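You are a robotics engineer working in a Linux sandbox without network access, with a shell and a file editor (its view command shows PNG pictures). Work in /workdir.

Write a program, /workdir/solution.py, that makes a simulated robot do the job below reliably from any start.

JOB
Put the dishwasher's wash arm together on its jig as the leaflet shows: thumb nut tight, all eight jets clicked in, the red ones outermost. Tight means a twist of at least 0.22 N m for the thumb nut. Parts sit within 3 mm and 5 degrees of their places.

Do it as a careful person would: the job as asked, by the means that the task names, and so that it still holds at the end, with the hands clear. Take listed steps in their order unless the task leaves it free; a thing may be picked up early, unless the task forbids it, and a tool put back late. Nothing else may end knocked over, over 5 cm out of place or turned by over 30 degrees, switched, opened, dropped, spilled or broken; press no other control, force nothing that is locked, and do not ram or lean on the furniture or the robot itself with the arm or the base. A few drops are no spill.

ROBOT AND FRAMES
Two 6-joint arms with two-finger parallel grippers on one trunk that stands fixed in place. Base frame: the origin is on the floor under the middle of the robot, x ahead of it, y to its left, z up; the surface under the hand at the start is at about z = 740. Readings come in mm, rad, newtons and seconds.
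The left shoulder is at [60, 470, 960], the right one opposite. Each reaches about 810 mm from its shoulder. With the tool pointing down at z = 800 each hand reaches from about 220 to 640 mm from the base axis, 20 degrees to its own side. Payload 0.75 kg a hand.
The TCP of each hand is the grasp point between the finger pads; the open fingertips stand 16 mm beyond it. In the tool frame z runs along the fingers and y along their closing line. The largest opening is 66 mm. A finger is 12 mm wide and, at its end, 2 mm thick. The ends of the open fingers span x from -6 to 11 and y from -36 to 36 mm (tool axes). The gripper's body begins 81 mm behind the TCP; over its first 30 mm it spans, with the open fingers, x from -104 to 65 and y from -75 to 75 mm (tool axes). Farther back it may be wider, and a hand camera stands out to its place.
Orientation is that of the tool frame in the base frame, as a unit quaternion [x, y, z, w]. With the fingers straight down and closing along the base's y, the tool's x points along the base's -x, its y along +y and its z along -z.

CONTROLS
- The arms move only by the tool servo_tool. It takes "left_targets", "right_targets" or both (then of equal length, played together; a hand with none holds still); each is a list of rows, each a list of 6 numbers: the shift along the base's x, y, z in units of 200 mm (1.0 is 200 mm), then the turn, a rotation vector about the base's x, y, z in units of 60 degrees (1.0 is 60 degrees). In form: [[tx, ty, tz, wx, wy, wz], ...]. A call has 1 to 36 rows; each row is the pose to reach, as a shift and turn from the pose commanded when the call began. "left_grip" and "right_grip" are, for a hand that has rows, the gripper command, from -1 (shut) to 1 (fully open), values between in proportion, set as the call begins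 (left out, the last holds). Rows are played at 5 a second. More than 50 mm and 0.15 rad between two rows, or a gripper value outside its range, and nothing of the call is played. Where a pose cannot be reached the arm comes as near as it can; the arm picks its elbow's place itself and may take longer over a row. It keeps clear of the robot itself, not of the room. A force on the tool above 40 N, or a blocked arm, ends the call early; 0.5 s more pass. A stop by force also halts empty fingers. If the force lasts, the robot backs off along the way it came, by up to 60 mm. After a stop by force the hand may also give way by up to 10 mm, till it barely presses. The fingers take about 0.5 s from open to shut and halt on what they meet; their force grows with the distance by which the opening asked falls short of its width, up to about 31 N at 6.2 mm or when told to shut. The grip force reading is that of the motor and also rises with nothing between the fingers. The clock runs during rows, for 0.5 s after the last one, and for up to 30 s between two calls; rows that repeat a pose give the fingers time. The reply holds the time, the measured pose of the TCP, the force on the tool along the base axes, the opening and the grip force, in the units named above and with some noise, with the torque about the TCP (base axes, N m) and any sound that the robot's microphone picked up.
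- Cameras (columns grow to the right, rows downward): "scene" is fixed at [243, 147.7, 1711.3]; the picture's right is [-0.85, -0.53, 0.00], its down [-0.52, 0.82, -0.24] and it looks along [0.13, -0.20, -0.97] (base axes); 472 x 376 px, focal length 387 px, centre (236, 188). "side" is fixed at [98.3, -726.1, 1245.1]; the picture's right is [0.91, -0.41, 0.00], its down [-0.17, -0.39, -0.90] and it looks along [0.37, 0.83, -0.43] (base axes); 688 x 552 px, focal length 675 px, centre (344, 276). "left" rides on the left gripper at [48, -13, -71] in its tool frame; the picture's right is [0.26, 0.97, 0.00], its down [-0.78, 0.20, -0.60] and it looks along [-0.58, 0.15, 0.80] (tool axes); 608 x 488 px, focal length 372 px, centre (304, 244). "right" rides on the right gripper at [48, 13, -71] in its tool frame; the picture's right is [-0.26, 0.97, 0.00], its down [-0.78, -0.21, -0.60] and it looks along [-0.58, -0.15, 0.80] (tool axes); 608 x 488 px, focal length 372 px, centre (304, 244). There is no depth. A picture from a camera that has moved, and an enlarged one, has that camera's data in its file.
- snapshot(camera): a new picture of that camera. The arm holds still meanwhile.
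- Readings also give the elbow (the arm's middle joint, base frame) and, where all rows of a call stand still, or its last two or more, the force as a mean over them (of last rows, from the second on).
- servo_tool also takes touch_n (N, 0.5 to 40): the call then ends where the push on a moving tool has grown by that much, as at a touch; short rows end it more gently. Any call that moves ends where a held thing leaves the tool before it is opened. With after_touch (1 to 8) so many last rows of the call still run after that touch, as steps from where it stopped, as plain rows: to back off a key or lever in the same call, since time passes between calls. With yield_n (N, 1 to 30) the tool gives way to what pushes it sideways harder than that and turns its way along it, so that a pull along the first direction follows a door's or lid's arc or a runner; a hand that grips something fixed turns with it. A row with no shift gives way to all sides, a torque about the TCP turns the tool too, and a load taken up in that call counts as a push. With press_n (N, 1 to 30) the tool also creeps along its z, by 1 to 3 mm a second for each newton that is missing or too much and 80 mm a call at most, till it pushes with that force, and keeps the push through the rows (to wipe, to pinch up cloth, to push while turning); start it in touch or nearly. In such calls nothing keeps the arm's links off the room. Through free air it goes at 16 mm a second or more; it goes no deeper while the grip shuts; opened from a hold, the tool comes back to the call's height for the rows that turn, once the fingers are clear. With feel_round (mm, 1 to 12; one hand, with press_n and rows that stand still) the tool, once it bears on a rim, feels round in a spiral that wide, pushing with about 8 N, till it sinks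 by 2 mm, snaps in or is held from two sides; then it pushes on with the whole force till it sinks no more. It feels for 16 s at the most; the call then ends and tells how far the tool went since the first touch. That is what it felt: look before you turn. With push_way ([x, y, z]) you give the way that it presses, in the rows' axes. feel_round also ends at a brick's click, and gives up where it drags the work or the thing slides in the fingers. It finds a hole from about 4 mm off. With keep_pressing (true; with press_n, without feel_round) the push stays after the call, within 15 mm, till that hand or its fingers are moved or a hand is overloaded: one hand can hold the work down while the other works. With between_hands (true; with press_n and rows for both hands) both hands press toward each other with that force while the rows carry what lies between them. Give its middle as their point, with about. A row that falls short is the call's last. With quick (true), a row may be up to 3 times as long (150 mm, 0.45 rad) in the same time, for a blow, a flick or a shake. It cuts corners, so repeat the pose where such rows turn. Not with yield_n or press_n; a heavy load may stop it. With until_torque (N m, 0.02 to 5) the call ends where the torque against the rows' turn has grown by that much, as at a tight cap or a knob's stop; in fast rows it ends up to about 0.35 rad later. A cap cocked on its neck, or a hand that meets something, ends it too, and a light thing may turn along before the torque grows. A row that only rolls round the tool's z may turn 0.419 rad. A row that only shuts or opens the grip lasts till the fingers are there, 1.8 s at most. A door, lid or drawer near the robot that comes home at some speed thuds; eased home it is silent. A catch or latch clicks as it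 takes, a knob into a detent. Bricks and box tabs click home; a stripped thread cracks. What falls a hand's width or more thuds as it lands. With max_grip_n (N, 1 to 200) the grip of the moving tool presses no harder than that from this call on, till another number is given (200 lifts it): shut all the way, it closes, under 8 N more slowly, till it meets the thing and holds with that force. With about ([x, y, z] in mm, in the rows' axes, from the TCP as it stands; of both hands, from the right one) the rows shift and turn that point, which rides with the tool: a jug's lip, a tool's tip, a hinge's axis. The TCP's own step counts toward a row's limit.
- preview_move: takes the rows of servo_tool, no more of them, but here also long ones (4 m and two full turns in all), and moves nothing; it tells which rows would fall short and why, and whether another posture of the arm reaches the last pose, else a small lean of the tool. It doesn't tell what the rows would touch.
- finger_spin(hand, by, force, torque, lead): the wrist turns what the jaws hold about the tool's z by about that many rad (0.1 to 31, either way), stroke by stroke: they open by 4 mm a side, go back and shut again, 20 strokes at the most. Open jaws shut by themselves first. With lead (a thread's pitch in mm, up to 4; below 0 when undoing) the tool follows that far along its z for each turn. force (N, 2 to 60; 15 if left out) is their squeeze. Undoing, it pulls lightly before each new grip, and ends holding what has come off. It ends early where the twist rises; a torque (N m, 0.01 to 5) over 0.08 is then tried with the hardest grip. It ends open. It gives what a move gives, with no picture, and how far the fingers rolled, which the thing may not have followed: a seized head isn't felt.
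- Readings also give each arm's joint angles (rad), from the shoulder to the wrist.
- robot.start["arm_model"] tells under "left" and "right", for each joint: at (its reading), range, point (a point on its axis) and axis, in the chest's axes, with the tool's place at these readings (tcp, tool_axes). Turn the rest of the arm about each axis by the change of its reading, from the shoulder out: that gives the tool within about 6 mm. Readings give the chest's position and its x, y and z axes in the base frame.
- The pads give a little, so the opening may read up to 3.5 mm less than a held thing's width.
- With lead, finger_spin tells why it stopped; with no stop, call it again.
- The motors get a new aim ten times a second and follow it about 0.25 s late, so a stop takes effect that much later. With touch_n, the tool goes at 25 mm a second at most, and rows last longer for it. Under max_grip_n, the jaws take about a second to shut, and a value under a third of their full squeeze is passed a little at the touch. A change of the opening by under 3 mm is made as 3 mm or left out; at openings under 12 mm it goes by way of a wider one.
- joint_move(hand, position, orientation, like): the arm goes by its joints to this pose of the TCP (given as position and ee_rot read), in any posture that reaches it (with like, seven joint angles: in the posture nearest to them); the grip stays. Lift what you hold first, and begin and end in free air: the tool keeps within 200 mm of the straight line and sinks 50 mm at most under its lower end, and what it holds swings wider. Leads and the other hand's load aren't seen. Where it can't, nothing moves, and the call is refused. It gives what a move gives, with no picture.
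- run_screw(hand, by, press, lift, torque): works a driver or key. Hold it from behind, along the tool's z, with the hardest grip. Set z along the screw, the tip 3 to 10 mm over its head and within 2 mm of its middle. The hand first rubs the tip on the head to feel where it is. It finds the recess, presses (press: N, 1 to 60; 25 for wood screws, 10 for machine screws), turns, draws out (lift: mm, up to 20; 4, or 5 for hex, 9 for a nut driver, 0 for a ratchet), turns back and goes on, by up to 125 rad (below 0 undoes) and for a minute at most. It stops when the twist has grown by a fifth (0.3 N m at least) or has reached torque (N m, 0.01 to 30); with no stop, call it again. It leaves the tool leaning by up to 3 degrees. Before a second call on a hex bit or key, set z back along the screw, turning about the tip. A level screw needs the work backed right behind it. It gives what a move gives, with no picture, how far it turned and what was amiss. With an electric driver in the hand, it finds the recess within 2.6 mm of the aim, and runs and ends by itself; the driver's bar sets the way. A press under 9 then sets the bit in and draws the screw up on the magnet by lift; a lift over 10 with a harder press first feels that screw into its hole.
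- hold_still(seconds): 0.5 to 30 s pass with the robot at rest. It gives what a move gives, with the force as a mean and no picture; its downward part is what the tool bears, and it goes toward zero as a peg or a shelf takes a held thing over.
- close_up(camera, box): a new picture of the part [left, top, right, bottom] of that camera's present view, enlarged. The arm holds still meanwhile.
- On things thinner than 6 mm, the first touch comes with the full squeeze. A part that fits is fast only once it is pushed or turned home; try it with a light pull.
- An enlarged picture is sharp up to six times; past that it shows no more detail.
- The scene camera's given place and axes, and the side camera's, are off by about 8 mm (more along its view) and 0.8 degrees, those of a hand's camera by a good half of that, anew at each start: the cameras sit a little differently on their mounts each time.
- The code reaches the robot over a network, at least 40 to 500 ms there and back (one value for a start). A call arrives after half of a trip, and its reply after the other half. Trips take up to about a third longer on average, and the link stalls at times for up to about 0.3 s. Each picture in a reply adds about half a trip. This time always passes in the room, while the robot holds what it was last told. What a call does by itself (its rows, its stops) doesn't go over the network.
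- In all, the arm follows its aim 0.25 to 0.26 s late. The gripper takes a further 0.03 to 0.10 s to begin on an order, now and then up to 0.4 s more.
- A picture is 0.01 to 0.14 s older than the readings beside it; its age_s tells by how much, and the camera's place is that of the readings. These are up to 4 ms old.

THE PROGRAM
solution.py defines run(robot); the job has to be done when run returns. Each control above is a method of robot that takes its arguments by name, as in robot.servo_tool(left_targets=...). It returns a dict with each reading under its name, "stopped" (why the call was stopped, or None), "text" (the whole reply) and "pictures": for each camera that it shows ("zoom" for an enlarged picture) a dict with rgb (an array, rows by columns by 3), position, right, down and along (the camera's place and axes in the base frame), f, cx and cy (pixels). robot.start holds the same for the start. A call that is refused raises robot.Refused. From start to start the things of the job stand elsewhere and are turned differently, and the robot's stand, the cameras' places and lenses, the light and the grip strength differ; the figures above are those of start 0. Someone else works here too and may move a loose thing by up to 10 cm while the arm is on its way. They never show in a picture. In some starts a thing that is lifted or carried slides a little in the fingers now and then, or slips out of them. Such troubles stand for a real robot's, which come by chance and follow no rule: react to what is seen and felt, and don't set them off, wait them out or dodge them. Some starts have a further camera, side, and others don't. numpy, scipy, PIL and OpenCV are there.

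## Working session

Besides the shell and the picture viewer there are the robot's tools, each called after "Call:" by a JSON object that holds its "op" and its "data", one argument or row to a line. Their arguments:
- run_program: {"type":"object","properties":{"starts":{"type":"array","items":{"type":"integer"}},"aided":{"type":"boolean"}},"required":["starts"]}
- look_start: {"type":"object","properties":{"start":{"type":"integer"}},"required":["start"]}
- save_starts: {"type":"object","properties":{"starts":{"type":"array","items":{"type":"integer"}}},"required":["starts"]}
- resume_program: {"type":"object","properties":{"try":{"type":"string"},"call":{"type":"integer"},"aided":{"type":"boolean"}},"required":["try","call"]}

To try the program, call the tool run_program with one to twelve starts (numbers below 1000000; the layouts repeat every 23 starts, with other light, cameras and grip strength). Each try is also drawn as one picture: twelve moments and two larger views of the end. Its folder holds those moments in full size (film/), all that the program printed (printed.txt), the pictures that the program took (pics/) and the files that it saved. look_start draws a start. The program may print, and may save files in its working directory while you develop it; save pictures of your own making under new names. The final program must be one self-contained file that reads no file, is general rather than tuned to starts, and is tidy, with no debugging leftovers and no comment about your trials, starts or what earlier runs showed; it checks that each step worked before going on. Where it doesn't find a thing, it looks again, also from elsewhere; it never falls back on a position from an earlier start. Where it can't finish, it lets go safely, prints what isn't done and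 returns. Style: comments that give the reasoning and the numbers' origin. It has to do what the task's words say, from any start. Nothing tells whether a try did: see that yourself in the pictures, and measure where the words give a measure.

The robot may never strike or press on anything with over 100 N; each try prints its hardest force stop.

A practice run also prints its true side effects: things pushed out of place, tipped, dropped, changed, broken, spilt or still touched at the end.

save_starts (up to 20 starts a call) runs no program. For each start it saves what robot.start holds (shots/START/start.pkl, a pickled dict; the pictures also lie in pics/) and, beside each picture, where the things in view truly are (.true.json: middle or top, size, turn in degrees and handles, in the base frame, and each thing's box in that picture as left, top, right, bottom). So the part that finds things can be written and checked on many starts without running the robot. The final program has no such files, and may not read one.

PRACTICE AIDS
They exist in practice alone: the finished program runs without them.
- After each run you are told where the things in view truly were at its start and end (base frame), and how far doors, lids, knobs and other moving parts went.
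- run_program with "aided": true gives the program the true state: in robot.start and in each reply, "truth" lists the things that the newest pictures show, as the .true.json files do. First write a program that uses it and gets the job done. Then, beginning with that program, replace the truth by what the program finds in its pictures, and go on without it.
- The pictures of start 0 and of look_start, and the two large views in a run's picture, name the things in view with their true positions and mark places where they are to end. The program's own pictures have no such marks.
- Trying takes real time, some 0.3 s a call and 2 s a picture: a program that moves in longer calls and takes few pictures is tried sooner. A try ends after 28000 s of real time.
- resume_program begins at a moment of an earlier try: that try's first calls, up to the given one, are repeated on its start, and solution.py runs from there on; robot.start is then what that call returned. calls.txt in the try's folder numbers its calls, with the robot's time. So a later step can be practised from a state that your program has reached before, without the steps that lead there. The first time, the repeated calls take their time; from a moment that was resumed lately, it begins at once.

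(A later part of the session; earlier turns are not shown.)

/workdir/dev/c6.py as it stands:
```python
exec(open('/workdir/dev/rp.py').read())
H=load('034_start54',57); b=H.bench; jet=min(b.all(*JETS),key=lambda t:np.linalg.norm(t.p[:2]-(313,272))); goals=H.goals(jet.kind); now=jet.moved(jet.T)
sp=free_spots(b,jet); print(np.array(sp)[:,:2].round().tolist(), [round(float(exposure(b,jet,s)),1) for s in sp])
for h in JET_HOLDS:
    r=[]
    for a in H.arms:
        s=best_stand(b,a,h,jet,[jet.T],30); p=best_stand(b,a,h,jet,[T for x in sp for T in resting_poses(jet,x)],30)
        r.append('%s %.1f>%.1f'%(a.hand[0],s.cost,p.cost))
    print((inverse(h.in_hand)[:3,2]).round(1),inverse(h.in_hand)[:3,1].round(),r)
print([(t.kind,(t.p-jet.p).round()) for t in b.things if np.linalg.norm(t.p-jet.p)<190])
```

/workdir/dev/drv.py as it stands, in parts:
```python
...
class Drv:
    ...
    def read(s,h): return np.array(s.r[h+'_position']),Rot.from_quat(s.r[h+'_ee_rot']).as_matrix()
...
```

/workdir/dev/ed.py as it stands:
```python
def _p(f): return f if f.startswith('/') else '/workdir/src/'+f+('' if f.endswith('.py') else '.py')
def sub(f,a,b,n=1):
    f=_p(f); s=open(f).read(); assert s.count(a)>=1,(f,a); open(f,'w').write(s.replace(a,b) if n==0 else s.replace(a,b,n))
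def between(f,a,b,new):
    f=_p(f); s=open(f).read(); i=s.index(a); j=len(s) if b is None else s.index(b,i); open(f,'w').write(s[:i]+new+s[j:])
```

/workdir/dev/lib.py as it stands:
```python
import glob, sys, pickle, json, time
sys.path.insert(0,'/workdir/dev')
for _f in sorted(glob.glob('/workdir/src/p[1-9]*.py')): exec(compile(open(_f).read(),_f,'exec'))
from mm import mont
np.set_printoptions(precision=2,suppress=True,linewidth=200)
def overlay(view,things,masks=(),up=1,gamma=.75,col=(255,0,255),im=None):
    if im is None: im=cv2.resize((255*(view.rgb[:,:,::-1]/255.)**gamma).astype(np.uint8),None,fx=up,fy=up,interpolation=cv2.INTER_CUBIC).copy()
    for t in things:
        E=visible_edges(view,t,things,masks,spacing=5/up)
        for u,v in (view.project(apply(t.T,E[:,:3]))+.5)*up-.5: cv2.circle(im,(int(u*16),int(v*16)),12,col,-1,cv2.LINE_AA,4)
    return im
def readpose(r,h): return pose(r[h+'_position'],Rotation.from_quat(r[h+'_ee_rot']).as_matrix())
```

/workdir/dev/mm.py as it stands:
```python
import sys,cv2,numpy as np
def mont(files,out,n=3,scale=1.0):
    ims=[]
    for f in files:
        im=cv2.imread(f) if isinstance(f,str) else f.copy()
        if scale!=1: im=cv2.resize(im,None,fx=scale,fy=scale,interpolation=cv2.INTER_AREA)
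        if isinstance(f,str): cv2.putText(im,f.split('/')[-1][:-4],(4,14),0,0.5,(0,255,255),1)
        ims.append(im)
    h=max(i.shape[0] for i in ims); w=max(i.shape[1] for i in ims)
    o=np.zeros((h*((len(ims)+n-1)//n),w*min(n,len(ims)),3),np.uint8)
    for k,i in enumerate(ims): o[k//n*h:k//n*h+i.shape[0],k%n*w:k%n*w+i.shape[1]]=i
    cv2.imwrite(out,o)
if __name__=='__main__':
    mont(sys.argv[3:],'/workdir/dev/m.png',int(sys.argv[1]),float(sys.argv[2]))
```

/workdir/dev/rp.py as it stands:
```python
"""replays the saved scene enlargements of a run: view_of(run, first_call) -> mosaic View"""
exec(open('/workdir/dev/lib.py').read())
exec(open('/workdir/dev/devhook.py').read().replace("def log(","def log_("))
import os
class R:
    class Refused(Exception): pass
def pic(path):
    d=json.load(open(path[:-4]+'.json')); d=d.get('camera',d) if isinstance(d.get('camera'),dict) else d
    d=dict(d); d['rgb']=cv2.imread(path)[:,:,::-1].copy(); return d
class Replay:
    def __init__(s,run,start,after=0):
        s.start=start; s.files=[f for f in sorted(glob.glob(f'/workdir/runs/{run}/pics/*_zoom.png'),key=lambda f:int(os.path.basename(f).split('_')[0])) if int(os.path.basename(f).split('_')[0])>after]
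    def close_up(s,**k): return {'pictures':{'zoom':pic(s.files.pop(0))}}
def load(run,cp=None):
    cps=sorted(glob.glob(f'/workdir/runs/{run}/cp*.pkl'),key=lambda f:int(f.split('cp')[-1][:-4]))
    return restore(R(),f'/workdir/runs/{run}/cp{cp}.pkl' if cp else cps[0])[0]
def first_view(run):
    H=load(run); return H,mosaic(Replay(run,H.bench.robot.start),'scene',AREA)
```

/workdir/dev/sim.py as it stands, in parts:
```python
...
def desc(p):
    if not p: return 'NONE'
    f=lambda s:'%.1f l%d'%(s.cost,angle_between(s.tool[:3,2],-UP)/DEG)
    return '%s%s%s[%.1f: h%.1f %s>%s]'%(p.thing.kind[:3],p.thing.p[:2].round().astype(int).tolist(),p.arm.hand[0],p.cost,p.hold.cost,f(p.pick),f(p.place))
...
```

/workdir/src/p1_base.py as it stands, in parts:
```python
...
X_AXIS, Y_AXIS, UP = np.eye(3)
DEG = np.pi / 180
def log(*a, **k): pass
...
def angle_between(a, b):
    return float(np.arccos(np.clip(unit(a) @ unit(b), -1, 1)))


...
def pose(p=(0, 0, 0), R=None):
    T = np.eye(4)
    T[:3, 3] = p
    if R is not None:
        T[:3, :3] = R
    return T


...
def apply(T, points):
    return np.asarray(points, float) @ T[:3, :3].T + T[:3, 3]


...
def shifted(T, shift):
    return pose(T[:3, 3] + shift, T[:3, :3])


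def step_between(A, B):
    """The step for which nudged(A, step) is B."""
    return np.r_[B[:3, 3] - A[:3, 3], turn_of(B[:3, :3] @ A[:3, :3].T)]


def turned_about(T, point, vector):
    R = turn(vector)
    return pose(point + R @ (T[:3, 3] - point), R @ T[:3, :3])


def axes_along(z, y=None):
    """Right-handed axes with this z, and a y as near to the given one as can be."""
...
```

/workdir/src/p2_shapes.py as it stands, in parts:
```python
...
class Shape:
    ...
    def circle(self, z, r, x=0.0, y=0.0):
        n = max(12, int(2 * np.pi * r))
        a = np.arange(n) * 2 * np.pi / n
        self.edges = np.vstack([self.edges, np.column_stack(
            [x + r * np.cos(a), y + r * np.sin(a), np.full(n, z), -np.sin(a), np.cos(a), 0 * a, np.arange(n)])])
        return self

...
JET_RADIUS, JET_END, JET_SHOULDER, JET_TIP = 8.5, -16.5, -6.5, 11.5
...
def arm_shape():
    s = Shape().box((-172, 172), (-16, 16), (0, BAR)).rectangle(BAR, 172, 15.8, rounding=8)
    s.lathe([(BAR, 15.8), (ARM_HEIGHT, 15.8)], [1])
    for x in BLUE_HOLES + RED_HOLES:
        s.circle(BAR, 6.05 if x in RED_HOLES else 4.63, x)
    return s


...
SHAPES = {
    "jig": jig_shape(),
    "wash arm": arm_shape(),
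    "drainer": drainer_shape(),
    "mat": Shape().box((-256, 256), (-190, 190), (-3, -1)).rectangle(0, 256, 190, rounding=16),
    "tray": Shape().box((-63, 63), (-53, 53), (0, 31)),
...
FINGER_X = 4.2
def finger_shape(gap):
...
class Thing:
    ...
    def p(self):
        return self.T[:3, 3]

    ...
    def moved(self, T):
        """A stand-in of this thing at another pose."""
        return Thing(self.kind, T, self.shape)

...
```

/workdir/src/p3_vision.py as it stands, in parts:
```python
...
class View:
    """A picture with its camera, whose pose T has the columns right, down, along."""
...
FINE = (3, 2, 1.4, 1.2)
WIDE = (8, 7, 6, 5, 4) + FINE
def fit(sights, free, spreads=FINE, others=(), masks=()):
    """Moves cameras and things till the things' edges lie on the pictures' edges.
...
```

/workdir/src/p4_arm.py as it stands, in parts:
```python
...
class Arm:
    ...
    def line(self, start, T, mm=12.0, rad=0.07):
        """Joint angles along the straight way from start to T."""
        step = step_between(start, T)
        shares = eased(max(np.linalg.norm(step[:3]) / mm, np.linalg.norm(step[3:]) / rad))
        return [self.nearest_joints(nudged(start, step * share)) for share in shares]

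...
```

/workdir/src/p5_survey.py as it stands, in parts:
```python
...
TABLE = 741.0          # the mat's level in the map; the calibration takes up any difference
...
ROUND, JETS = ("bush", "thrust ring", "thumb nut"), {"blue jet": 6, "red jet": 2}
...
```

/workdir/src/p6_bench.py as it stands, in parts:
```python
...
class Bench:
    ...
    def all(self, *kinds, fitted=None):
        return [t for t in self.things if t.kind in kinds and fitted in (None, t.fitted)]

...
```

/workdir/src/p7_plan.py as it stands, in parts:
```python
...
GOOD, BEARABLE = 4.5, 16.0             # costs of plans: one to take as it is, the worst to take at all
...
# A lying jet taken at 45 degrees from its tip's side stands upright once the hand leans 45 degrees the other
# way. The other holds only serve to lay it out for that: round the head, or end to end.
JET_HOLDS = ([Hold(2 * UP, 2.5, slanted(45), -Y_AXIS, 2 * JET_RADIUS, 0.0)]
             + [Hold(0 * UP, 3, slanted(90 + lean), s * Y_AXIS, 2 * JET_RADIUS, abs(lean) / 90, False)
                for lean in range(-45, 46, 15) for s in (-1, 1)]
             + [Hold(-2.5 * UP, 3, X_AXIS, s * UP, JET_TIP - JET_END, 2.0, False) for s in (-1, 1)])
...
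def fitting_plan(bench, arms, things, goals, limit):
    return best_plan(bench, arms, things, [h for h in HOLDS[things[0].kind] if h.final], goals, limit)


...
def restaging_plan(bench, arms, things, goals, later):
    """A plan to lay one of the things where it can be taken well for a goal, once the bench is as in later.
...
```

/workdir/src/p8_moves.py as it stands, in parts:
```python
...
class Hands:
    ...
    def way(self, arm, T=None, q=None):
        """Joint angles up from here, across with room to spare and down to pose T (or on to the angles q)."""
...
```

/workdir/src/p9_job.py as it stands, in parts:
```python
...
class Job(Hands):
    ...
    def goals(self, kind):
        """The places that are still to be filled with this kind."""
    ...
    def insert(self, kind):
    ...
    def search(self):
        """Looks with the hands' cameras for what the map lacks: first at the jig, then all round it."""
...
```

```bash
cd /workdir; python - <<'E'
import sys; sys.path.insert(0,'dev')
from ed import *
sub('p7_plan',"""# way. The other holds only serve to lay it out for that: round the head, or end to end.""","""# way. The other holds only serve to lay it out for that: round the head, or end to end. Close to the bench
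# the hand can lean by 52 degrees one way and 38 the other, which is just enough to lay down one that stands.""")
sub('p7_plan',"for lean in range(-45, 46, 15) for s in (-1, 1)]","for lean in (-52, -45, -38, -30, -15, 0, 15, 30, 38, 45, 52) for s in (-1, 1)]")
E
OMP_NUM_THREADS=1 timeout 560 python dev/c6.py 2>&1 | tail -30
```

```text
[[531.0, 163.0], [591.0, 203.0], [434.0, -118.0], [491.0, 222.0], [394.0, -79.0], [631.0, 224.0], [494.0, -158.0], [571.0, 163.0], [353.0, 1.0], [354.0, -99.0], [453.0, 2.0], [394.0, -119.0]] [1.4, 1.6, 2.3, 1.0, 2.5, 1.8, 2.8, 1.6, 2.6, 3.1, 1.7, 2.7]
[ 0.7  0.  -0.7] [ 0. -1. -0.] ['l inf>1.1', 'r inf>0.9']
[ 0.6  0.  -0.8] [ 0. -1. -0.] ['l inf>1.2', 'r inf>1.0']
[ 0.6  0.  -0.8] [0. 1. 0.] ['l inf>inf', 'r inf>inf']
[ 0.7  0.  -0.7] [ 0. -1. -0.] ['l inf>1.1', 'r inf>0.9']
[ 0.7  0.  -0.7] [0. 1. 0.] ['l inf>inf', 'r inf>inf']
[ 0.8  0.  -0.6] [ 0. -1. -0.] ['l inf>0.8', 'r inf>0.9']
[ 0.8  0.  -0.6] [0. 1. 0.] ['l inf>1.1', 'r inf>0.9']
[ 0.9  0.  -0.5] [ 0. -1. -0.] ['l inf>0.8', 'r inf>0.8']
[ 0.9  0.  -0.5] [0. 1. 0.] ['l inf>0.8', 'r inf>0.8']
[ 1.   0.  -0.3] [ 0. -1. -0.] ['l inf>0.7', 'r inf>0.7']
[ 1.   0.  -0.3] [0. 1. 0.] ['l inf>0.7', 'r inf>0.7']
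[ 1.  0. -0.] [ 0. -1. -0.] ['l inf>0.8', 'r inf>0.7']
[ 1.  0. -0.] [0. 1. 0.] ['l inf>0.8', 'r inf>0.7']
[1.  0.  0.3] [ 0. -1.  0.] ['l inf>0.7', 'r inf>0.7']
[1.  0.  0.3] [-0.  1.  0.] ['l inf>0.7', 'r inf>0.7']
[0.9 0.  0.5] [ 0. -1.  0.] ['l inf>0.8', 'r inf>0.8']
[0.9 0.  0.5] [-0.  1.  0.] ['l inf>0.8', 'r inf>0.8']
[0.8 0.  0.6] [ 0. -1.  0.] ['l 1.1>1.1', 'r inf>0.9']
[0.8 0.  0.6] [-0.  1.  0.] ['l inf>0.8', 'r inf>0.9']
[0.7 0.  0.7] [ 0. -1.  0.] ['l 1.1>inf', 'r inf>inf']
[0.7 0.  0.7] [-0.  1.  0.] ['l inf>1.1', 'r inf>0.9']
[0.6 0.  0.8] [ 0. -1.  0.] ['l 1.0>inf', 'r inf>inf']
[0.6 0.  0.8] [-0.  1.  0.] ['l 0.8>1.2', 'r inf>1.0']
[1. 0. 0.] [ 0.  0. -1.] ['l inf>0.7', 'r inf>0.7']
[1. 0. 0.] [0. 0. 1.] ['l inf>0.7', 'r inf>0.7']
[('tray', array([124.,  92., -11.])), ('drainer', array([  84., -150.,  -11.])), ('blue jet', array([152., -77.,  -3.])), ('blue jet', array([0., 0., 0.]))]
```

```bash
cd /workdir; cat > dev/c7.py <<'E'
exec(open('/workdir/dev/rp.py').read())
H=load('034_start54',57); b=H.bench; jet=min(b.all(*JETS),key=lambda t:np.linalg.norm(t.p[:2]-(313,272))); goals=H.goals(jet.kind)
for xy in ((313,272),(330,-120),(600,200),(600,-130),(450,0)):
  for way,h in ((-UP,JET_TIP),(UP,-JET_END)):
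    jet.T=pose([*xy,TABLE+h],axes_along(way)); t0=time.time()
    print(xy,way[2],desc(fitting_plan(b,H.arms,[jet],goals,BEARABLE)),'|',desc(restaging_plan(b,H.arms,jet,goals,b)),'%.0fs'%(time.time()-t0),flush=True)
E
OMP_NUM_THREADS=1 timeout 560 python dev/c7.py 2>&1 | tail -30 &
grep -n -E "TROUBLE" runs/034_start{49,50,51}/log.txt | cut -c1-150; grep -n -B3 -A3 "TROUBLE.*match the map" runs/034_start5[01]/log.txt | sed 's/  */ /g' | cut -c1-170; python dev/mm.py 2 0.9 runs/034_start50/o/031.jpg runs/034_start51/o/024.jpg; wait
```

```text
runs/034_start49/log.txt:117: 307  TROUBLE put the wash arm on the wash arm doesn't line up with its place 
runs/034_start49/log.txt:221: 532  TROUBLE put the thumb nut on the thumb nut isn't where it was 
runs/034_start49/log.txt:660:1493  TROUBLE click in a red jet a red jet isn't where it was 
runs/034_start50/log.txt:128: 409  TROUBLE put the wash arm on the left hand's picture doesn't match the map 
runs/034_start50/log.txt:192: 583  TROUBLE put the wash arm on row 1 steps farther than a row can; nothing moved CRASH Traceback (most recent call las
runs/034_start51/log.txt:88: 327  TROUBLE put the bush on the left hand's picture doesn't match the map 
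runs/034_start50/log.txt-125- 408 #031 look left unsure 0.005 score 0.37 [-0.27 0.07 0.08 -0.05 -0.11 -0.1 ]
runs/034_start50/log.txt-126- 409 #032 look left unsure 0.036 score 0.37 [-0.27 0.07 0.08 -0.05 -0.11 -0.1 ]
runs/034_start50/log.txt-127- 409 #033 look left unsure 0.080 score 0.38 [-8.99 -2.27 1.16 -0.55 7.77 -0.24]
runs/034_start50/log.txt:128: 409 TROUBLE put the wash arm on the left hand's picture doesn't match the map 
runs/034_start50/log.txt-129- 435 #034 in place wash arm 0.55 None None
runs/034_start50/log.txt-130- 436 CHECKPOINT stock call 207 clock 381.20
runs/034_start50/log.txt-131- 437 plan wash arm [539. 126. 741.] l[2.7: 1.0 l25 g14 > 1.2 l25 g14]
--
runs/034_start51/log.txt-85- 327 #024 look left unsure 0.007 score 0.46 [ 0.08 0.51 -0.12 0.03 -0.02 -0.04]
runs/034_start51/log.txt-86- 327 #025 look left unsure 0.036 score 0.46 [ 0.08 0.51 -0.12 0.03 -0.02 -0.04]
runs/034_start51/log.txt-87- 327 #026 look left unsure 0.080 score 0.46 [ 0.08 0.51 -0.12 0.03 -0.02 -0.04]
runs/034_start51/log.txt:88: 327 TROUBLE put the bush on the left hand's picture doesn't match the map 
runs/034_start51/log.txt-89- 346 CHECKPOINT stock call 166 clock 303.10
runs/034_start51/log.txt-90- 346 plan bush [458. -27. 741.] l[2.5: 1.3 l25 g14 > 0.7 l25 g14]
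runs/034_start51/log.txt-91- 355 #027 look left unsure 0.127 score 0.83 [-0.77 0.98 0.44 -0.19 -0.23 0.01]
(313, 272) -1.0 NONE | blue jet [313. 272. 752.] l[9.1: 0.8 l38 g14 > 7.7 l52 g14] 2s
(313, 272) 1.0 blue jet [313. 272. 758.] l[1.7: 0.9 l45 g14 > 0.9 l45 g14] | blue jet [313. 272. 758.] l[5.3: 0.9 l45 g14 > 4.4 l45 g14] 2s
(330, -120) -1.0 NONE | blue jet [ 330. -120.  752.] r[5.8: 1.5 l52 g14 > 3.9 l38 g14] 3s
(330, -120) 1.0 blue jet [ 330. -120.  758.] r[1.7: 0.9 l45 g14 > 0.9 l45 g14] | blue jet [ 330. -120.  758.] r[4.1: 0.9 l45 g14 > 3.3 l45 g14] 3s
(600, 200) -1.0 NONE | blue jet [600. 200. 752.] l[9.4: 1.0 l38 g14 > 7.8 l52 g14] 2s
(600, 200) 1.0 blue jet [600. 200. 758.] l[2.1: 1.2 l45 g14 > 0.9 l45 g14] | blue jet [600. 200. 758.] l[4.3: 1.2 l45 g14 > 3.0 l45 g14] 2s
(600, -130) -1.0 NONE | blue jet [ 600. -130.  752.] r[8.1: 1.6 l38 g5 > 5.9 l52 g9] 2s
(600, -130) 1.0 blue jet [ 600. -130.  758.] r[2.4: 1.5 l45 g9 > 0.9 l45 g14] | blue jet [ 600. -130.  758.] r[5.1: 1.5 l45 g9 > 3.6 l45 g14] 2s
(450, 0) -1.0 NONE | blue jet [450.   0. 752.] r[7.1: 1.0 l38 g14 > 5.5 l52 g9] 3s
(450, 0) 1.0 blue jet [450.   0. 758.] r[2.0: 1.1 l45 g14 > 0.9 l45 g14] | blue jet [450.   0. 758.] r[4.2: 1.1 l45 g14 > 3.1 l45 g14] 2s
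```

View /workdir/dev/m.png

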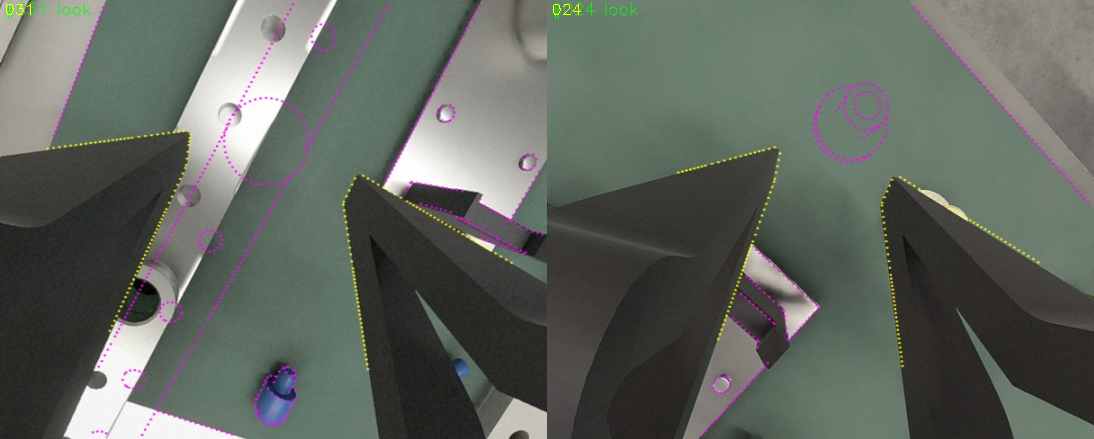

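```bash
cd /workdir; dev/L 034_start49 88 135 | grep -v " r \["; python dev/mm.py 3 0.7 runs/034_start49/o/0{26,28,30,32,34,36}.jpg
```

```text
 268 reach 9 [-0.77 -0.18 -0.3 -0.29 0.01 0.12]
 270 gripped 31.20 27.10
 278 way out [-13.86 8. 0.] 4.78 3.90 0.83
 285 #024 held wash arm [0.77] [-0.94 -0.34 0.84 0.22 -0.96 0.01]
 289 CHECKPOINT wash arm over call 163 clock 244.20
 290 #025 look left unsure 0.007 score 0.71 [-0.28 0.02 -0.13 -0.08 -0.08 0.05]
 290 #026 held wash arm [0.84] [0.1 0.08 0.19 -0.16 0.4 -0.14]
 290 line up [-1.8 3.09 -16.48 -0.09 -0.17 -0.43]
 294 #027 look left unsure 0.005 score 0.68 [-0.19 -0.24 0.36 -0.01 0.03 -0.01]
 295 #028 held wash arm [0.65, 0.28, 0.67, 0.17, 0.18] [-2.47 1.21 1.33 -1.19 -4.84 1.72]
 295 line up [0.97 -1.24 -17.99 1.2 5.81 0.86]
 299 #029 look left unsure 0.005 score 0.71 [-0.07 0.08 0.05 0.03 0.06 -0.04]
 299 #030 held wash arm [0.76] [1.58 -1.88 -2.24 2.77 2.17 -0.15]
 299 line up [0.79 -1.55 -18.47 1.08 -2.84 1.06]
 301 #031 look left unsure 0.005 score 0.72 [0. 0.06 -0.14 -0.02 0.05 0.04]
 301 #032 held wash arm [0.68, 0.2, 0.67, 0.16, 0.15] [0.57 -1. -1.12 1.9 0.41 0.3]
 301 line up [1.54 -0.22 -12.48 1.3 -1.33 1.6]
 305 #033 look left unsure 0.005 score 0.71 [0.03 -0.21 0.2 -0.04 0.04 -0.01]
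 305 #034 held wash arm [0.7, 0.22, 0.69, 0.16, 0.15] [0.51 0.72 1.04 -1.6 1.98 -1.1]
 305 line up [-1.07 0.97 -11.08 -1.91 -1.36 -1.84]
 307 TROUBLE put the wash arm on the wash arm doesn't line up with its place 
 314 #035 look left unsure 0.009 score 0.00 [0. 0. 0. -0. 0. -0.]
 314 #036 held wash arm [0.77] [-0.07 0.47 0.41 -1.14 0.1 -0.36]
 321 reach 5 [-0.88 0.21 -0.39 0.19 0.13 0.03]
 341 #037 in place wash arm 0.55 None None
 341 CHECKPOINT stock call 195 clock 276.60
 341 plan wash arm [630. 82. 742.] l[5.0: 2.3 l35 g14 > 1.8 l35 g14]
 349 #038 look left unsure 0.008 score 0.93 [0.41 -0.14 0.28 0.04 0.11 -0.]
 349 locate wash arm 0.96 411 []
 351 #039 look left unsure 0.008 score 0.93 [0.17 -0.03 0.6 -0. -0.09 0.02]
 351 close 0.96 367
```

View /workdir/dev/m.png

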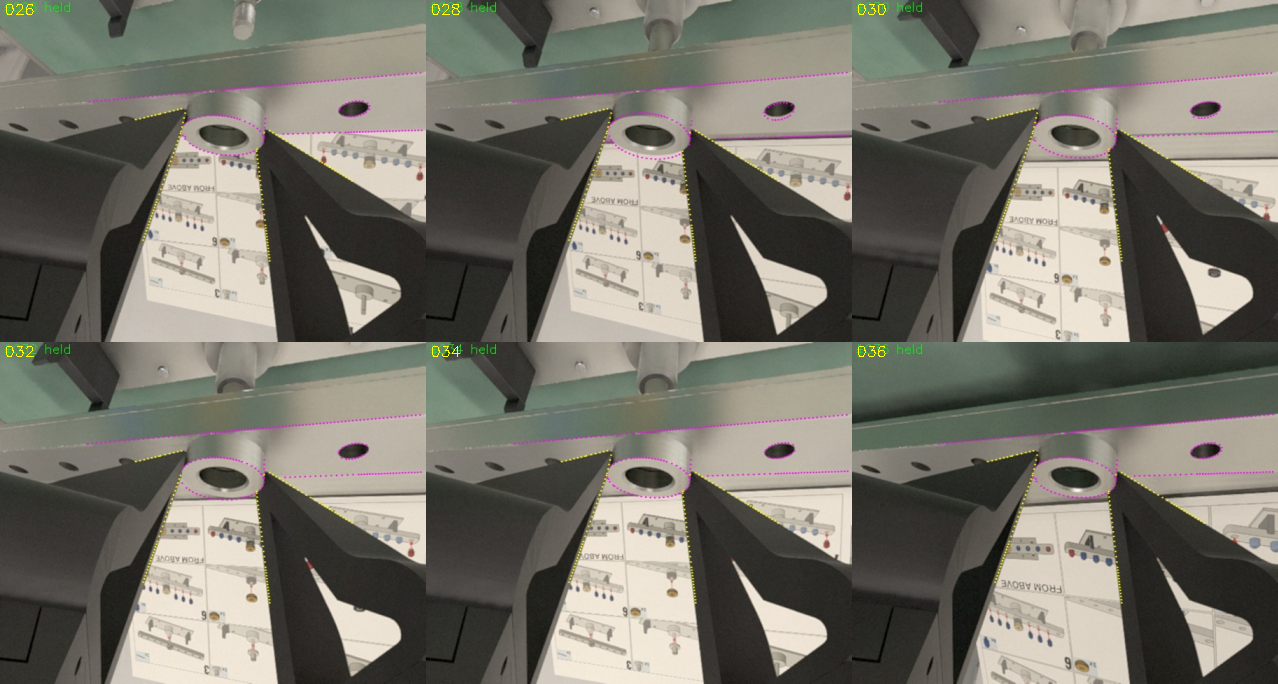

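```bash
cd /workdir; cat dev/h1.py; echo ------; cat dev/h3.py; echo ------; cat dev/h5.py; cat dev/lib.py
```

```text
"""collects pictures of held things: list of dict(run,kind,planned,mount,gap,files)"""
exec(open('/workdir/dev/rp.py').read())
import re
out=[]
for d in sorted(glob.glob('/workdir/runs/0[23]*')):
    run=os.path.basename(d)
    if run<'025' or not os.path.exists(d+'/log.txt') or not os.path.exists(d+'/calls.txt'): continue
    calls=[l.split() for l in open(d+'/calls.txt')]
    shots=[int(c[0]) for c in calls if len(c)>3 and c[3] in('snapshot','close_up')]
    files=[f for f in sorted(glob.glob(d+'/pics/*.png'),key=lambda f:int(os.path.basename(f).split('_')[0])) if not os.path.basename(f).startswith('000_')]
    if len(files)!=len(shots): print(run,len(files),len(shots)); continue
    L=open(d+'/log.txt').read().splitlines()
    for i,l in enumerate(L):
        m=re.search(r'CHECKPOINT (.*) over call (\d+)',l)
        if not m: continue
        kind,n=m[1],int(m[2])
        try: H,plan=restore(R(),f'{d}/cp{n}.pkl')
        except Exception as e: print(run,n,e); continue
        k=0
        for l2 in L[i+1:]:
            if ' held ' in l2: k+=1
            elif not any(w in l2 for w in (' look ','line up')): break
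        j=sum(s<=n for s in shots); arm=plan.arm
        out.append(dict(run=run,kind=kind,planned=plan.hold.in_hand,in_hand=arm.in_hand,mount=arm.mount,gap=arm.gap,files=files[j-1:j+k],lean=angle_between(arm.T[:3,2],-UP)/DEG))
pickle.dump(out,open('/workdir/dev/held.pkl','wb'))
from collections import Counter
print(Counter(o['kind'] for o in out))
------
exec(open('/workdir/dev/rp.py').read())
D=pickle.load(open('/workdir/dev/held.pkl','rb'))
def see(view,thing,in_hand,gap):
    fingers=[Thing("fingers", pose(), finger_shape(gap + 1))]
    pivot, results = np.array([FINGER_X, 0, 14]), []
    for swing in (0, 12, -12, 25, -25):
        guess = thing.moved(turned_about(in_hand, pivot, swing * DEG * Y_AXIS))
        turns = np.diag([0.03, 0.1, 0.03])
        basis = np.block([[np.diag([2, 0.4, 2]), np.cross(turns, guess.p - pivot).T], [np.zeros((3, 3)), turns]])
        results.append((fit({view: [guess]}, {guess: basis}, WIDE, masks=fingers)[0][guess][0], guess.T))
        if results[-1][0] > 0.75: break
    return max(results, key=lambda r: r[0])
views={}
def trial(kind,shape,verbose=False,see=see):
    rows=[]; sc=[]; sh=[]; first=[]; ims=[]
    for o in [o for o in D if o['kind']==kind]:
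        T=o['planned']; ax=[]
        for f in o['files']:
            if f not in views: views[f]=View(pic(f),o['mount'])
            v=views[f]; s,T=see(v,Thing(kind,T,shape),T,o['gap']); sh.append(s)
            a=turn_of(axes_along(T[:3,2],Y_AXIS)@axes_along(o['planned'][:3,2],Y_AXIS).T)/DEG; ax.append(a)
        ax=np.array(ax); d=np.linalg.norm(np.diff(ax,axis=0),axis=1); sc+=list(d); first.append(ax[0])
        if verbose: print(o['run'],'l%d'%o['lean'],'view %d'%(angle_between(o['mount'][:3,3]-T[:3,3],T[:3,2])/DEG),ax[:,1].round(1),ax[:,0].round(1))
        c=v.project(apply(T,[0,0,12.])); im=overlay(v,[Thing(kind,T,shape)],up=2); x,y=(2*c-150).astype(int); ims.append(im[y:y+300,x:x+300])
    sc=np.array(sc); print(kind,'jump rms %.2f max %.1f n>2.3: %d/%d share %.2f first mean'%(np.sqrt((sc**2).mean()),sc.max(),(sc>2.3).sum(),len(sc),np.mean(sh)),np.mean(first,0),np.std(first,0))
    return ims
def nut(rt=16.8,zb=None,rb=5,ch=None,low=17):
    s=Shape().lathe([(0, 11), (6, 11)], [0]).lathe([(6, low), (18, rt)], [0, 1])
    if ch: s.circle(18,ch)
    if zb is not None: s.bored(zb,17,rb)
    return s
if __name__=='__main__':
    trial('thumb nut',nut(),True)
    trial('thumb nut',nut(ch=6.3))
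    trial('thumb nut',nut(zb=0))
    trial('thumb nut',nut(zb=1,ch=6.3))
    mont(trial('thumb nut',nut(zb=0,ch=6.3),True)[-12:],'/workdir/dev/m.png',4)
------
exec(open('/workdir/dev/h4.py').read().rsplit("if __name__",1)[0])
def ring(zb=None,r=5.3):
    s=Shape().lathe([(0, 16), (RING_HEIGHT, 16)], [0, 1]).circle(RING_HEIGHT, 6.1)
    return s if zb is None else s.bored(zb,11.2,r)
def bush(zb=None,r=5.3):
    s=Shape().lathe([(0, 17), (FLANGE, 17)], [0, 1]).lathe([(FLANGE, 9), (32.6, 9), (34, 7.8)], [1]).circle(34, 5.3)
    return s if zb is None else s.bored(zb,34,r)
for kind,shapes in (('thrust ring',[('old',ring()),('b0',ring(0)),('b.8',ring(.8))]),('bush',[('old',bush()),('b.8',bush(.8))]),('wash arm',[('old',None)])):
  for name,s in shapes:
    for a in ((.03,.1),(.006,.015)):
        print(name,a,end=' '); ims=trial(kind,s,see=mk(*a)); recover(kind,s,mk(*a))
  if kind=='thrust ring': keep=ims[-4:]
  if kind=='bush': keep+=ims[-4:]
keep+=trial('thumb nut',nut(zb=0.6,ch=6.3,low=17.3),see=mk(.006,.015))[-4:]
mont(keep,'/workdir/dev/m.png',4)
import glob, sys, pickle, json, time
sys.path.insert(0,'/workdir/dev')
for _f in sorted(glob.glob('/workdir/src/p[1-9]*.py')): exec(compile(open(_f).read(),_f,'exec'))
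from mm import mont
np.set_printoptions(precision=2,suppress=True,linewidth=200)
def overlay(view,things,masks=(),up=1,gamma=.75,col=(255,0,255),im=None):
    if im is None: im=cv2.resize((255*(view.rgb[:,:,::-1]/255.)**gamma).astype(np.uint8),None,fx=up,fy=up,interpolation=cv2.INTER_CUBIC).copy()
    for t in things:
        E=visible_edges(view,t,things,masks,spacing=5/up)
        for u,v in (view.project(apply(t.T,E[:,:3]))+.5)*up-.5: cv2.circle(im,(int(u*16),int(v*16)),12,col,-1,cv2.LINE_AA,4)
    return im
def readpose(r,h): return pose(r[h+'_position'],Rotation.from_quat(r[h+'_ee_rot']).as_matrix())
```

```bash
cd /workdir; cat dev/h4.py; python dev/h1.py; cat > dev/h6.py <<'E'
exec(open('/workdir/dev/rp.py').read())
D=[o for o in pickle.load(open('/workdir/dev/held.pkl','rb')) if o['kind']=='wash arm']
views={}
def bar(bore=None,low=None,lowhalf=16):
    s=arm_shape()
    if bore: s.circle(*bore)
    if low is not None:
        for side in(-1,1): s.line([-164,side*lowhalf,low],[164,side*lowhalf,low])
    return s
def see(view,thing,in_hand,gap,narrow):
    fingers=[Thing("fingers", pose(), finger_shape(gap + 1))]
    pivot, results = np.array([FINGER_X, 0, 14]), []
    turns = np.diag([0.03, 0.1, 0.03])
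    for k,swing in enumerate((0,)*narrow+(0, 12, -12, 25, -25)):
        guess = thing.moved(turned_about(in_hand, pivot, swing * DEG * Y_AXIS))
        basis = np.block([[np.diag([2, 0.4, 2]), np.cross(turns, guess.p - pivot).T], [np.zeros((3, 3)), turns]])
        nar=narrow and k==0
        results.append((fit({view: [guess]}, {guess: basis*(0.3 if nar else 1)}, FINE if nar else WIDE, masks=fingers)[0][guess][0]+0.05*nar, guess.T))
        if results[-1][0] > 0.75+0.05*nar: break
    return max(results, key=lambda r: r[0])
def trial(name,shape,narrow=0,verbose=False):
    J=[];sh=[];first=[];ims=[]
    for o in D:
        T=o['planned']; Ts=[]
        for f in o['files']:
            if f not in views: views[f]=View(pic(f),o['mount'])
            v=views[f]; s,T=see(v,Thing('wash arm',T,shape),T,o['gap'],narrow); sh.append(s); Ts.append(step_between(o['planned'],T)*[1,1,1,57,57,57])
        d=np.diff(Ts,axis=0); J+=list(d); first.append(Ts[0])
        if verbose: print(o['run'],'l%d'%o['lean'],np.abs(d).max(0).round(1),Ts[-1].round(1))
        ims.append(overlay(v,[Thing('wash arm',T,shape)],[Thing("fingers", pose(), finger_shape(o['gap'] + 1))])[:300,100:500])
    J=np.array(J); a=np.linalg.norm(J[:,3:],axis=1); p=np.linalg.norm(J[:,:3],axis=1)
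    print(name,'narrow',narrow,'ang rms %.2f max %.1f n>1.5 %d/%d | pos rms %.2f max %.1f | share %.2f'%(np.sqrt((a**2).mean()),a.max(),(a>1.5).sum(),len(a),np.sqrt((p**2).mean()),p.max(),np.mean(sh)),'first',np.mean(first,0).round(1),np.std(first,0).round(1),flush=True)
    return ims
if __name__=='__main__':
    for name,s in (('old',bar()),('c10.35',bar((28,10.35))),('c9.5',bar((27.15,9.5))),('low0',bar(None,0)),('low1+c',bar((27.15,9.5),1.0)),('low0+c',bar((27.15,9.5),0))):
        for n in (0,1): ims=trial(name,s,n)
    mont(ims[-12:],'/workdir/dev/m.png',4)
E
timeout 550 python dev/h6.py
```

```text
exec(open('/workdir/dev/h3.py').read().split("if __name__")[0])
def mk(sx,sy,stop=0.75,hand=0.0,swings=(0, 12, -12, 25, -25)):
  def see(view,thing,in_hand,gap):
    fingers=[Thing("fingers", pose(), finger_shape(gap + 1))]
    pivot, results = np.array([FINGER_X, 0, 14]), []
    for swing in swings:
        guess = thing.moved(turned_about(in_hand, pivot, swing * DEG * Y_AXIS))
        turns = np.diag([sx, sy, sx])
        basis = np.block([[np.diag([2, 0.4, 2]), np.cross(turns, guess.p - pivot).T], [np.zeros((3, 3)), turns]])
        results.append((fit({view: [guess]}, {guess: basis}, WIDE, masks=fingers)[0][guess][0]-hand*(swing!=0), guess.T))
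        if results[-1][0] > stop: break
    return max(results, key=lambda r: r[0])
  return see
def recover(kind,shape,see):
    out=[]
    for sw in (7,-7,15,-15,25,-25):
        e=[]
        for o in [o for o in D if o['kind']==kind]:
            T=turned_about(o['planned'],np.array([FINGER_X, 0, 14]),sw*DEG*Y_AXIS)
            for f in o['files'][:2]: T=see(views[f],Thing(kind,T,shape),T,o['gap'])[1]
            e.append(angle_between(T[:3,2],o['planned'][:3,2])/DEG)
        out.append('%d: %.1f/%d'%(sw,np.median(e),(np.array(e)>5).sum()))
    print('    recover',*out,sep='  ')
if __name__=='__main__':
  for name,s in (('old',nut()),('bore',nut(zb=0,ch=6.3)),('bore.5',nut(zb=0.6,ch=6.3,low=17.3))):
    for a in ((.03,.1),(.01,.03),(.006,.015),(.006,.015,.8,.05)):
        print(name,a,end=' '); trial('thumb nut',s,see=mk(*a)); recover('thumb nut',s,mk(*a))
027_start8 1 38
029_start8 14 48
030_start8 8 42
033_start29 4 68
Counter({'blue jet': 168, 'red jet': 45, 'thumb nut': 32, 'bush': 30, 'wash arm': 30, 'thrust ring': 29})
old narrow 0 ang rms 1.35 max 5.3 n>1.5 13/75 | pos rms 1.55 max 8.4 | share 0.81 first [-0.   0.   0.5 -0.3  0.1 -0.2] [0.8 0.3 0.6 0.6 0.9 0.4]
old narrow 1 ang rms 0.46 max 1.7 n>1.5 1/75 | pos rms 0.45 max 2.4 | share 0.87 first [ 0.  -0.   0.4 -0.2  0.  -0.1] [0.6 0.2 0.7 0.4 0.7 0.3]
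c10.35 narrow 0 ang rms 1.26 max 5.1 n>1.5 7/75 | pos rms 0.79 max 2.9 | share 0.83 first [-0.1  0.1  0.7 -0.3  0.3 -0.3] [0.7 0.4 0.7 0.8 0.9 0.5]
c10.35 narrow 1 ang rms 0.34 max 1.1 n>1.5 0/75 | pos rms 0.47 max 2.2 | share 0.88 first [-0.1 -0.   0.5 -0.1  0.  -0.1] [0.6 0.2 0.7 0.4 0.7 0.3]
c9.5 narrow 0 ang rms 1.35 max 5.3 n>1.5 13/75 | pos rms 1.55 max 8.4 | share 0.81 first [-0.   0.   0.5 -0.3  0.1 -0.2] [0.8 0.3 0.6 0.6 0.9 0.4]
c9.5 narrow 1 ang rms 0.46 max 1.7 n>1.5 1/75 | pos rms 0.45 max 2.4 | share 0.87 first [ 0.  -0.   0.4 -0.2  0.  -0.1] [0.6 0.2 0.7 0.4 0.7 0.3]
low0 narrow 0 ang rms 1.16 max 3.8 n>1.5 11/75 | pos rms 1.47 max 8.4 | share 0.81 first [-0.1  0.   0.7 -0.1 -0.1 -0.1] [1.  0.2 0.8 0.4 1.3 0.4]
low0 narrow 1 ang rms 0.48 max 1.7 n>1.5 1/75 | pos rms 0.52 max 2.4 | share 0.87 first [-0.1 -0.   0.7 -0.1 -0.2 -0.1] [0.9 0.2 0.8 0.3 1.2 0.3]
low1+c narrow 0 ang rms 1.54 max 7.9 n>1.5 13/75 | pos rms 1.53 max 8.4 | share 0.81 first [-0.  -0.1  0.4  0.2 -0.1 -0.1] [1.  0.5 1.  1.2 1.8 0.7]
low1+c narrow 1 ang rms 0.47 max 1.7 n>1.5 1/75 | pos rms 0.47 max 2.4 | share 0.88 first [ 0.2 -0.   0.2 -0.1  0.2 -0.1] [0.6 0.3 0.7 0.4 0.7 0.2]
low0+c narrow 0 ang rms 1.16 max 3.8 n>1.5 11/75 | pos rms 1.47 max 8.4 | share 0.81 first [-0.1  0.   0.7 -0.1 -0.1 -0.1] [1.  0.2 0.8 0.4 1.3 0.4]
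low0+c narrow 1 ang rms 0.48 max 1.7 n>1.5 1/75 | pos rms 0.52 max 2.4 | share 0.87 first [-0.1 -0.   0.7 -0.1 -0.2 -0.1] [0.9 0.2 0.8 0.3 1.2 0.3]
```

```bash
cd /workdir; cat > dev/h7.py <<'E'
exec(open('/workdir/dev/rp.py').read())
ALL=pickle.load(open('/workdir/dev/held.pkl','rb'))
SHAPES['wash arm']=arm_shape().circle(28,10.35)
views={}
pivot=np.array([FINGER_X, 0, 14])
def see(view,thing,in_hand,gap,narrow):
    fingers=[Thing("fingers", pose(), finger_shape(gap + 1))]
    results = []
    turns = np.diag([0.008, 0.02, 0.008] if thing.kind in ROUND else [0.03, 0.1, 0.03])
    for k,swing in enumerate((0,)*narrow+(0, 12, -12, 25, -25)):
        guess = thing.moved(turned_about(in_hand, pivot, swing * DEG * Y_AXIS))
        basis = np.block([[np.diag([2, 0.4, 2]), np.cross(turns, guess.p - pivot).T], [np.zeros((3, 3)), turns]])
        nar=narrow and k==0
        results.append((fit({view: [guess]}, {guess: basis*(0.3 if nar else 1)}, FINE if nar else WIDE, masks=fingers)[0][guess][0]+0.05*nar, guess.T))
        if results[-1][0] > 0.75+0.05*nar: break
    return max(results, key=lambda r: r[0])
def tip(kind): return np.array([0,0,JET_END]) if kind in JETS else np.zeros(3)
for kind in sys.argv[1:]:
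  D=[o for o in ALL if o['kind']==kind][-30:]; thing=Thing(kind,pose())
  for narrow in (0,1):
    J=[]; ref=[]
    for o in D:
        T=o['planned']; Ts=[]
        for f in o['files']:
            if f not in views: views[f]=View(pic(f),o['mount'])
            s,T=see(views[f],thing,T,o['gap'],narrow); Ts.append(T)
        J+=[(np.linalg.norm(apply(a,tip(kind))-apply(b,tip(kind))),angle_between(a[:3,2],b[:3,2])/DEG) for a,b in zip(Ts,Ts[1:])]; ref.append(T)
    J=np.array(J); out=[]
    for name,st in (('x1.5',[1.5,0,0,0]),('z1.5',[0,0,1.5,0]),('z3',[0,0,3,0]),('x-3',[-3,0,0,0]),('s3',[0,0,0,3]),('s-6',[0,0,0,-6]),('s12',[0,0,0,12])):
        e=[]
        for o,T0 in zip(D,ref):
            T=shifted(turned_about(T0,pivot,st[3]*DEG*Y_AXIS),np.array(st[:3],float)); T=see(views[o['files'][-1]],thing,T,o['gap'],narrow)[1]
            e.append((np.linalg.norm(apply(T,tip(kind))-apply(T0,tip(kind))),angle_between(T[:3,2],T0[:3,2])/DEG))
        e=np.array(e); out.append('%s %.1f/%.1f %d'%(name,*np.sqrt((e**2).mean(0)),((e[:,0]>1.5)|(e[:,1]>3)).sum()))
    print(kind,narrow,'jump',np.sqrt((J**2).mean(0)),J.max(0),'|',' | '.join(out),flush=True)
E
OMP_NUM_THREADS=1 timeout 570 python dev/h7.py "wash arm" "blue jet" "red jet" > /tmp/a.txt & OMP_NUM_THREADS=1 timeout 570 python dev/h7.py bush "thrust ring" "thumb nut"; wait; cat /tmp/a.txt
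```

```text
bush 0 jump [0.85 0.62] [2.86 3.24] | x1.5 0.0/0.0 0 | z1.5 0.1/0.0 0 | z3 0.3/0.1 1 | x-3 1.9/3.8 12 | s3 0.4/0.4 1 | s-6 1.0/0.9 1 | s12 0.0/0.0 0
bush 1 jump [0.67 0.45] [2.6  2.35] | x1.5 0.1/0.1 0 | z1.5 0.3/0.1 0 | z3 0.3/0.2 0 | x-3 1.3/3.4 12 | s3 0.4/0.7 0 | s-6 0.9/0.9 1 | s12 0.1/0.1 0
thrust ring 0 jump [0.82 2.58] [ 3.33 12.64] | x1.5 2.6/3.0 3 | z1.5 3.1/5.5 3 | z3 3.3/2.9 3 | x-3 0.5/3.8 3 | s3 2.7/5.3 4 | s-6 2.8/5.4 6 | s12 2.1/4.1 4
thrust ring 1 jump [0.8  2.51] [ 3.33 12.44] | x1.5 2.6/3.0 3 | z1.5 3.2/5.4 3 | z3 3.7/3.4 3 | x-3 0.5/3.8 3 | s3 2.2/3.9 4 | s-6 2.8/5.6 6 | s12 2.1/4.1 4
thumb nut 0 jump [1.09 2.17] [ 5.63 11.71] | x1.5 2.7/2.4 2 | z1.5 3.6/3.5 3 | z3 3.8/0.3 3 | x-3 3.0/6.0 3 | s3 3.5/3.7 3 | s-6 2.9/4.3 10 | s12 3.6/3.1 4
thumb nut 1 jump [0.85 1.5 ] [ 5.57 11.29] | x1.5 1.5/2.4 2 | z1.5 3.5/2.0 1 | z3 3.9/2.4 3 | x-3 2.9/6.4 4 | s3 3.4/3.1 1 | s-6 3.0/4.9 13 | s12 3.6/3.0 3
wash arm 0 jump [0.79 1.15] [2.88 5.03] | x1.5 0.5/0.9 2 | z1.5 0.5/1.0 2 | z3 0.9/1.4 4 | x-3 1.2/2.3 6 | s3 0.0/0.1 0 | s-6 0.8/1.5 2 | s12 0.1/0.1 0
wash arm 1 jump [0.47 0.33] [2.24 1.09] | x1.5 0.7/1.0 2 | z1.5 0.3/0.3 0 | z3 0.9/1.4 6 | x-3 1.2/2.3 6 | s3 0.2/0.3 0 | s-6 0.9/1.6 5 | s12 0.1/0.1 0
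blue jet 0 jump [ 3.64 11.04] [16.48 48.3 ] | x1.5 2.4/4.0 3 | z1.5 1.3/2.8 3 | z3 1.7/3.0 5 | x-3 5.1/11.2 14 | s3 1.7/3.3 2 | s-6 2.0/3.8 5 | s12 1.8/3.7 3
blue jet 1 jump [ 3.75 11.29] [16.65 48.71] | x1.5 2.3/2.9 2 | z1.5 1.1/1.9 4 | z3 1.6/3.1 5 | x-3 5.4/11.7 14 | s3 0.9/2.2 2 | s-6 1.9/5.3 5 | s12 1.8/4.1 4
red jet 0 jump [1.6  3.85] [ 7.47 21.5 ] | x1.5 1.0/5.2 2 | z1.5 0.4/0.4 0 | z3 0.7/0.1 2 | x-3 2.4/4.6 10 | s3 0.2/0.6 0 | s-6 0.4/1.1 1 | s12 0.7/2.2 1
red jet 1 jump [1.47 3.84] [ 7.49 21.58] | x1.5 1.0/5.3 2 | z1.5 0.5/0.1 1 | z3 0.7/0.2 2 | x-3 2.5/4.7 11 | s3 0.2/0.6 0 | s-6 0.4/1.1 1 | s12 0.7/2.2 1
```

```bash
cd /workdir; python - <<'E'
import re,glob,numpy as np
from collections import defaultdict
S=defaultdict(list)
for d in sorted(glob.glob('runs/034*')):
    prev=''
    for l in open(d+'/log.txt'):
        m=re.search(r'#(\d+) held (.*?) \[(.*?)\] \[(.*?)\]',l)
        if m:
            sh=max(map(float,m[3].split(','))); v=np.array(m[4].split(),float)
            S[m[2],'look' in prev].append((d[5:],m[1],sh,np.linalg.norm(v[:3]),np.linalg.norm(v[3:])))
        prev=l
for k,v in sorted(S.items()):
    a=np.array([x[2:] for x in v]); print(k,len(v),'share',a[:,0].mean().round(2),a[:,0].min(),'median',np.median(a[:,1:],0).round(1),[(x[0][9:],x[1],x[2],round(x[3],1),round(x[4])) for x in v if x[4]>5 or x[3]>3])
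E
```

```text
('blue jet', False) 123 share 0.78 0.64 median [0.5 0.7] [('30', '026', 0.74, np.float64(0.5), 29)]
('blue jet', True) 139 share 0.8 0.61 median [0.2 0.6] [('30', '028', 0.74, np.float64(0.4), 25), ('50', '018', 0.76, np.float64(0.8), 12), ('52', '088', 0.68, np.float64(0.4), 5)]
('bush', False) 12 share 0.88 0.78 median [0.6 0.2] []
('bush', True) 17 share 0.83 0.76 median [0.2 0.1] []
('red jet', False) 31 share 0.8 0.57 median [0.7 0.8] [('50', '118', 0.81, np.float64(1.2), 5)]
('red jet', True) 33 share 0.81 0.68 median [0.2 0.8] [('30', '117', 0.81, np.float64(3.1), 2)]
('thrust ring', False) 12 share 0.89 0.72 median [0.4 0.4] []
('thrust ring', True) 14 share 0.84 0.76 median [0.2 0.3] []
('thumb nut', False) 12 share 0.87 0.8 median [1.  0.8] []
('thumb nut', True) 17 share 0.88 0.8 median [0.2 0.4] []
('wash arm', False) 13 share 0.85 0.75 median [1.  1.1] []
('wash arm', True) 35 share 0.79 0.53 median [0.3 0.4] [('25', '024', 0.63, np.float64(4.2), 3), ('25', '026', 0.59, np.float64(5.2), 3), ('25', '030', 0.57, np.float64(8.5), 4), ('25', '032', 0.68, np.float64(3.6), 1), ('49', '028', 0.67, np.float64(3.1), 5), ('49', '030', 0.76, np.float64(3.3), 4)]
```

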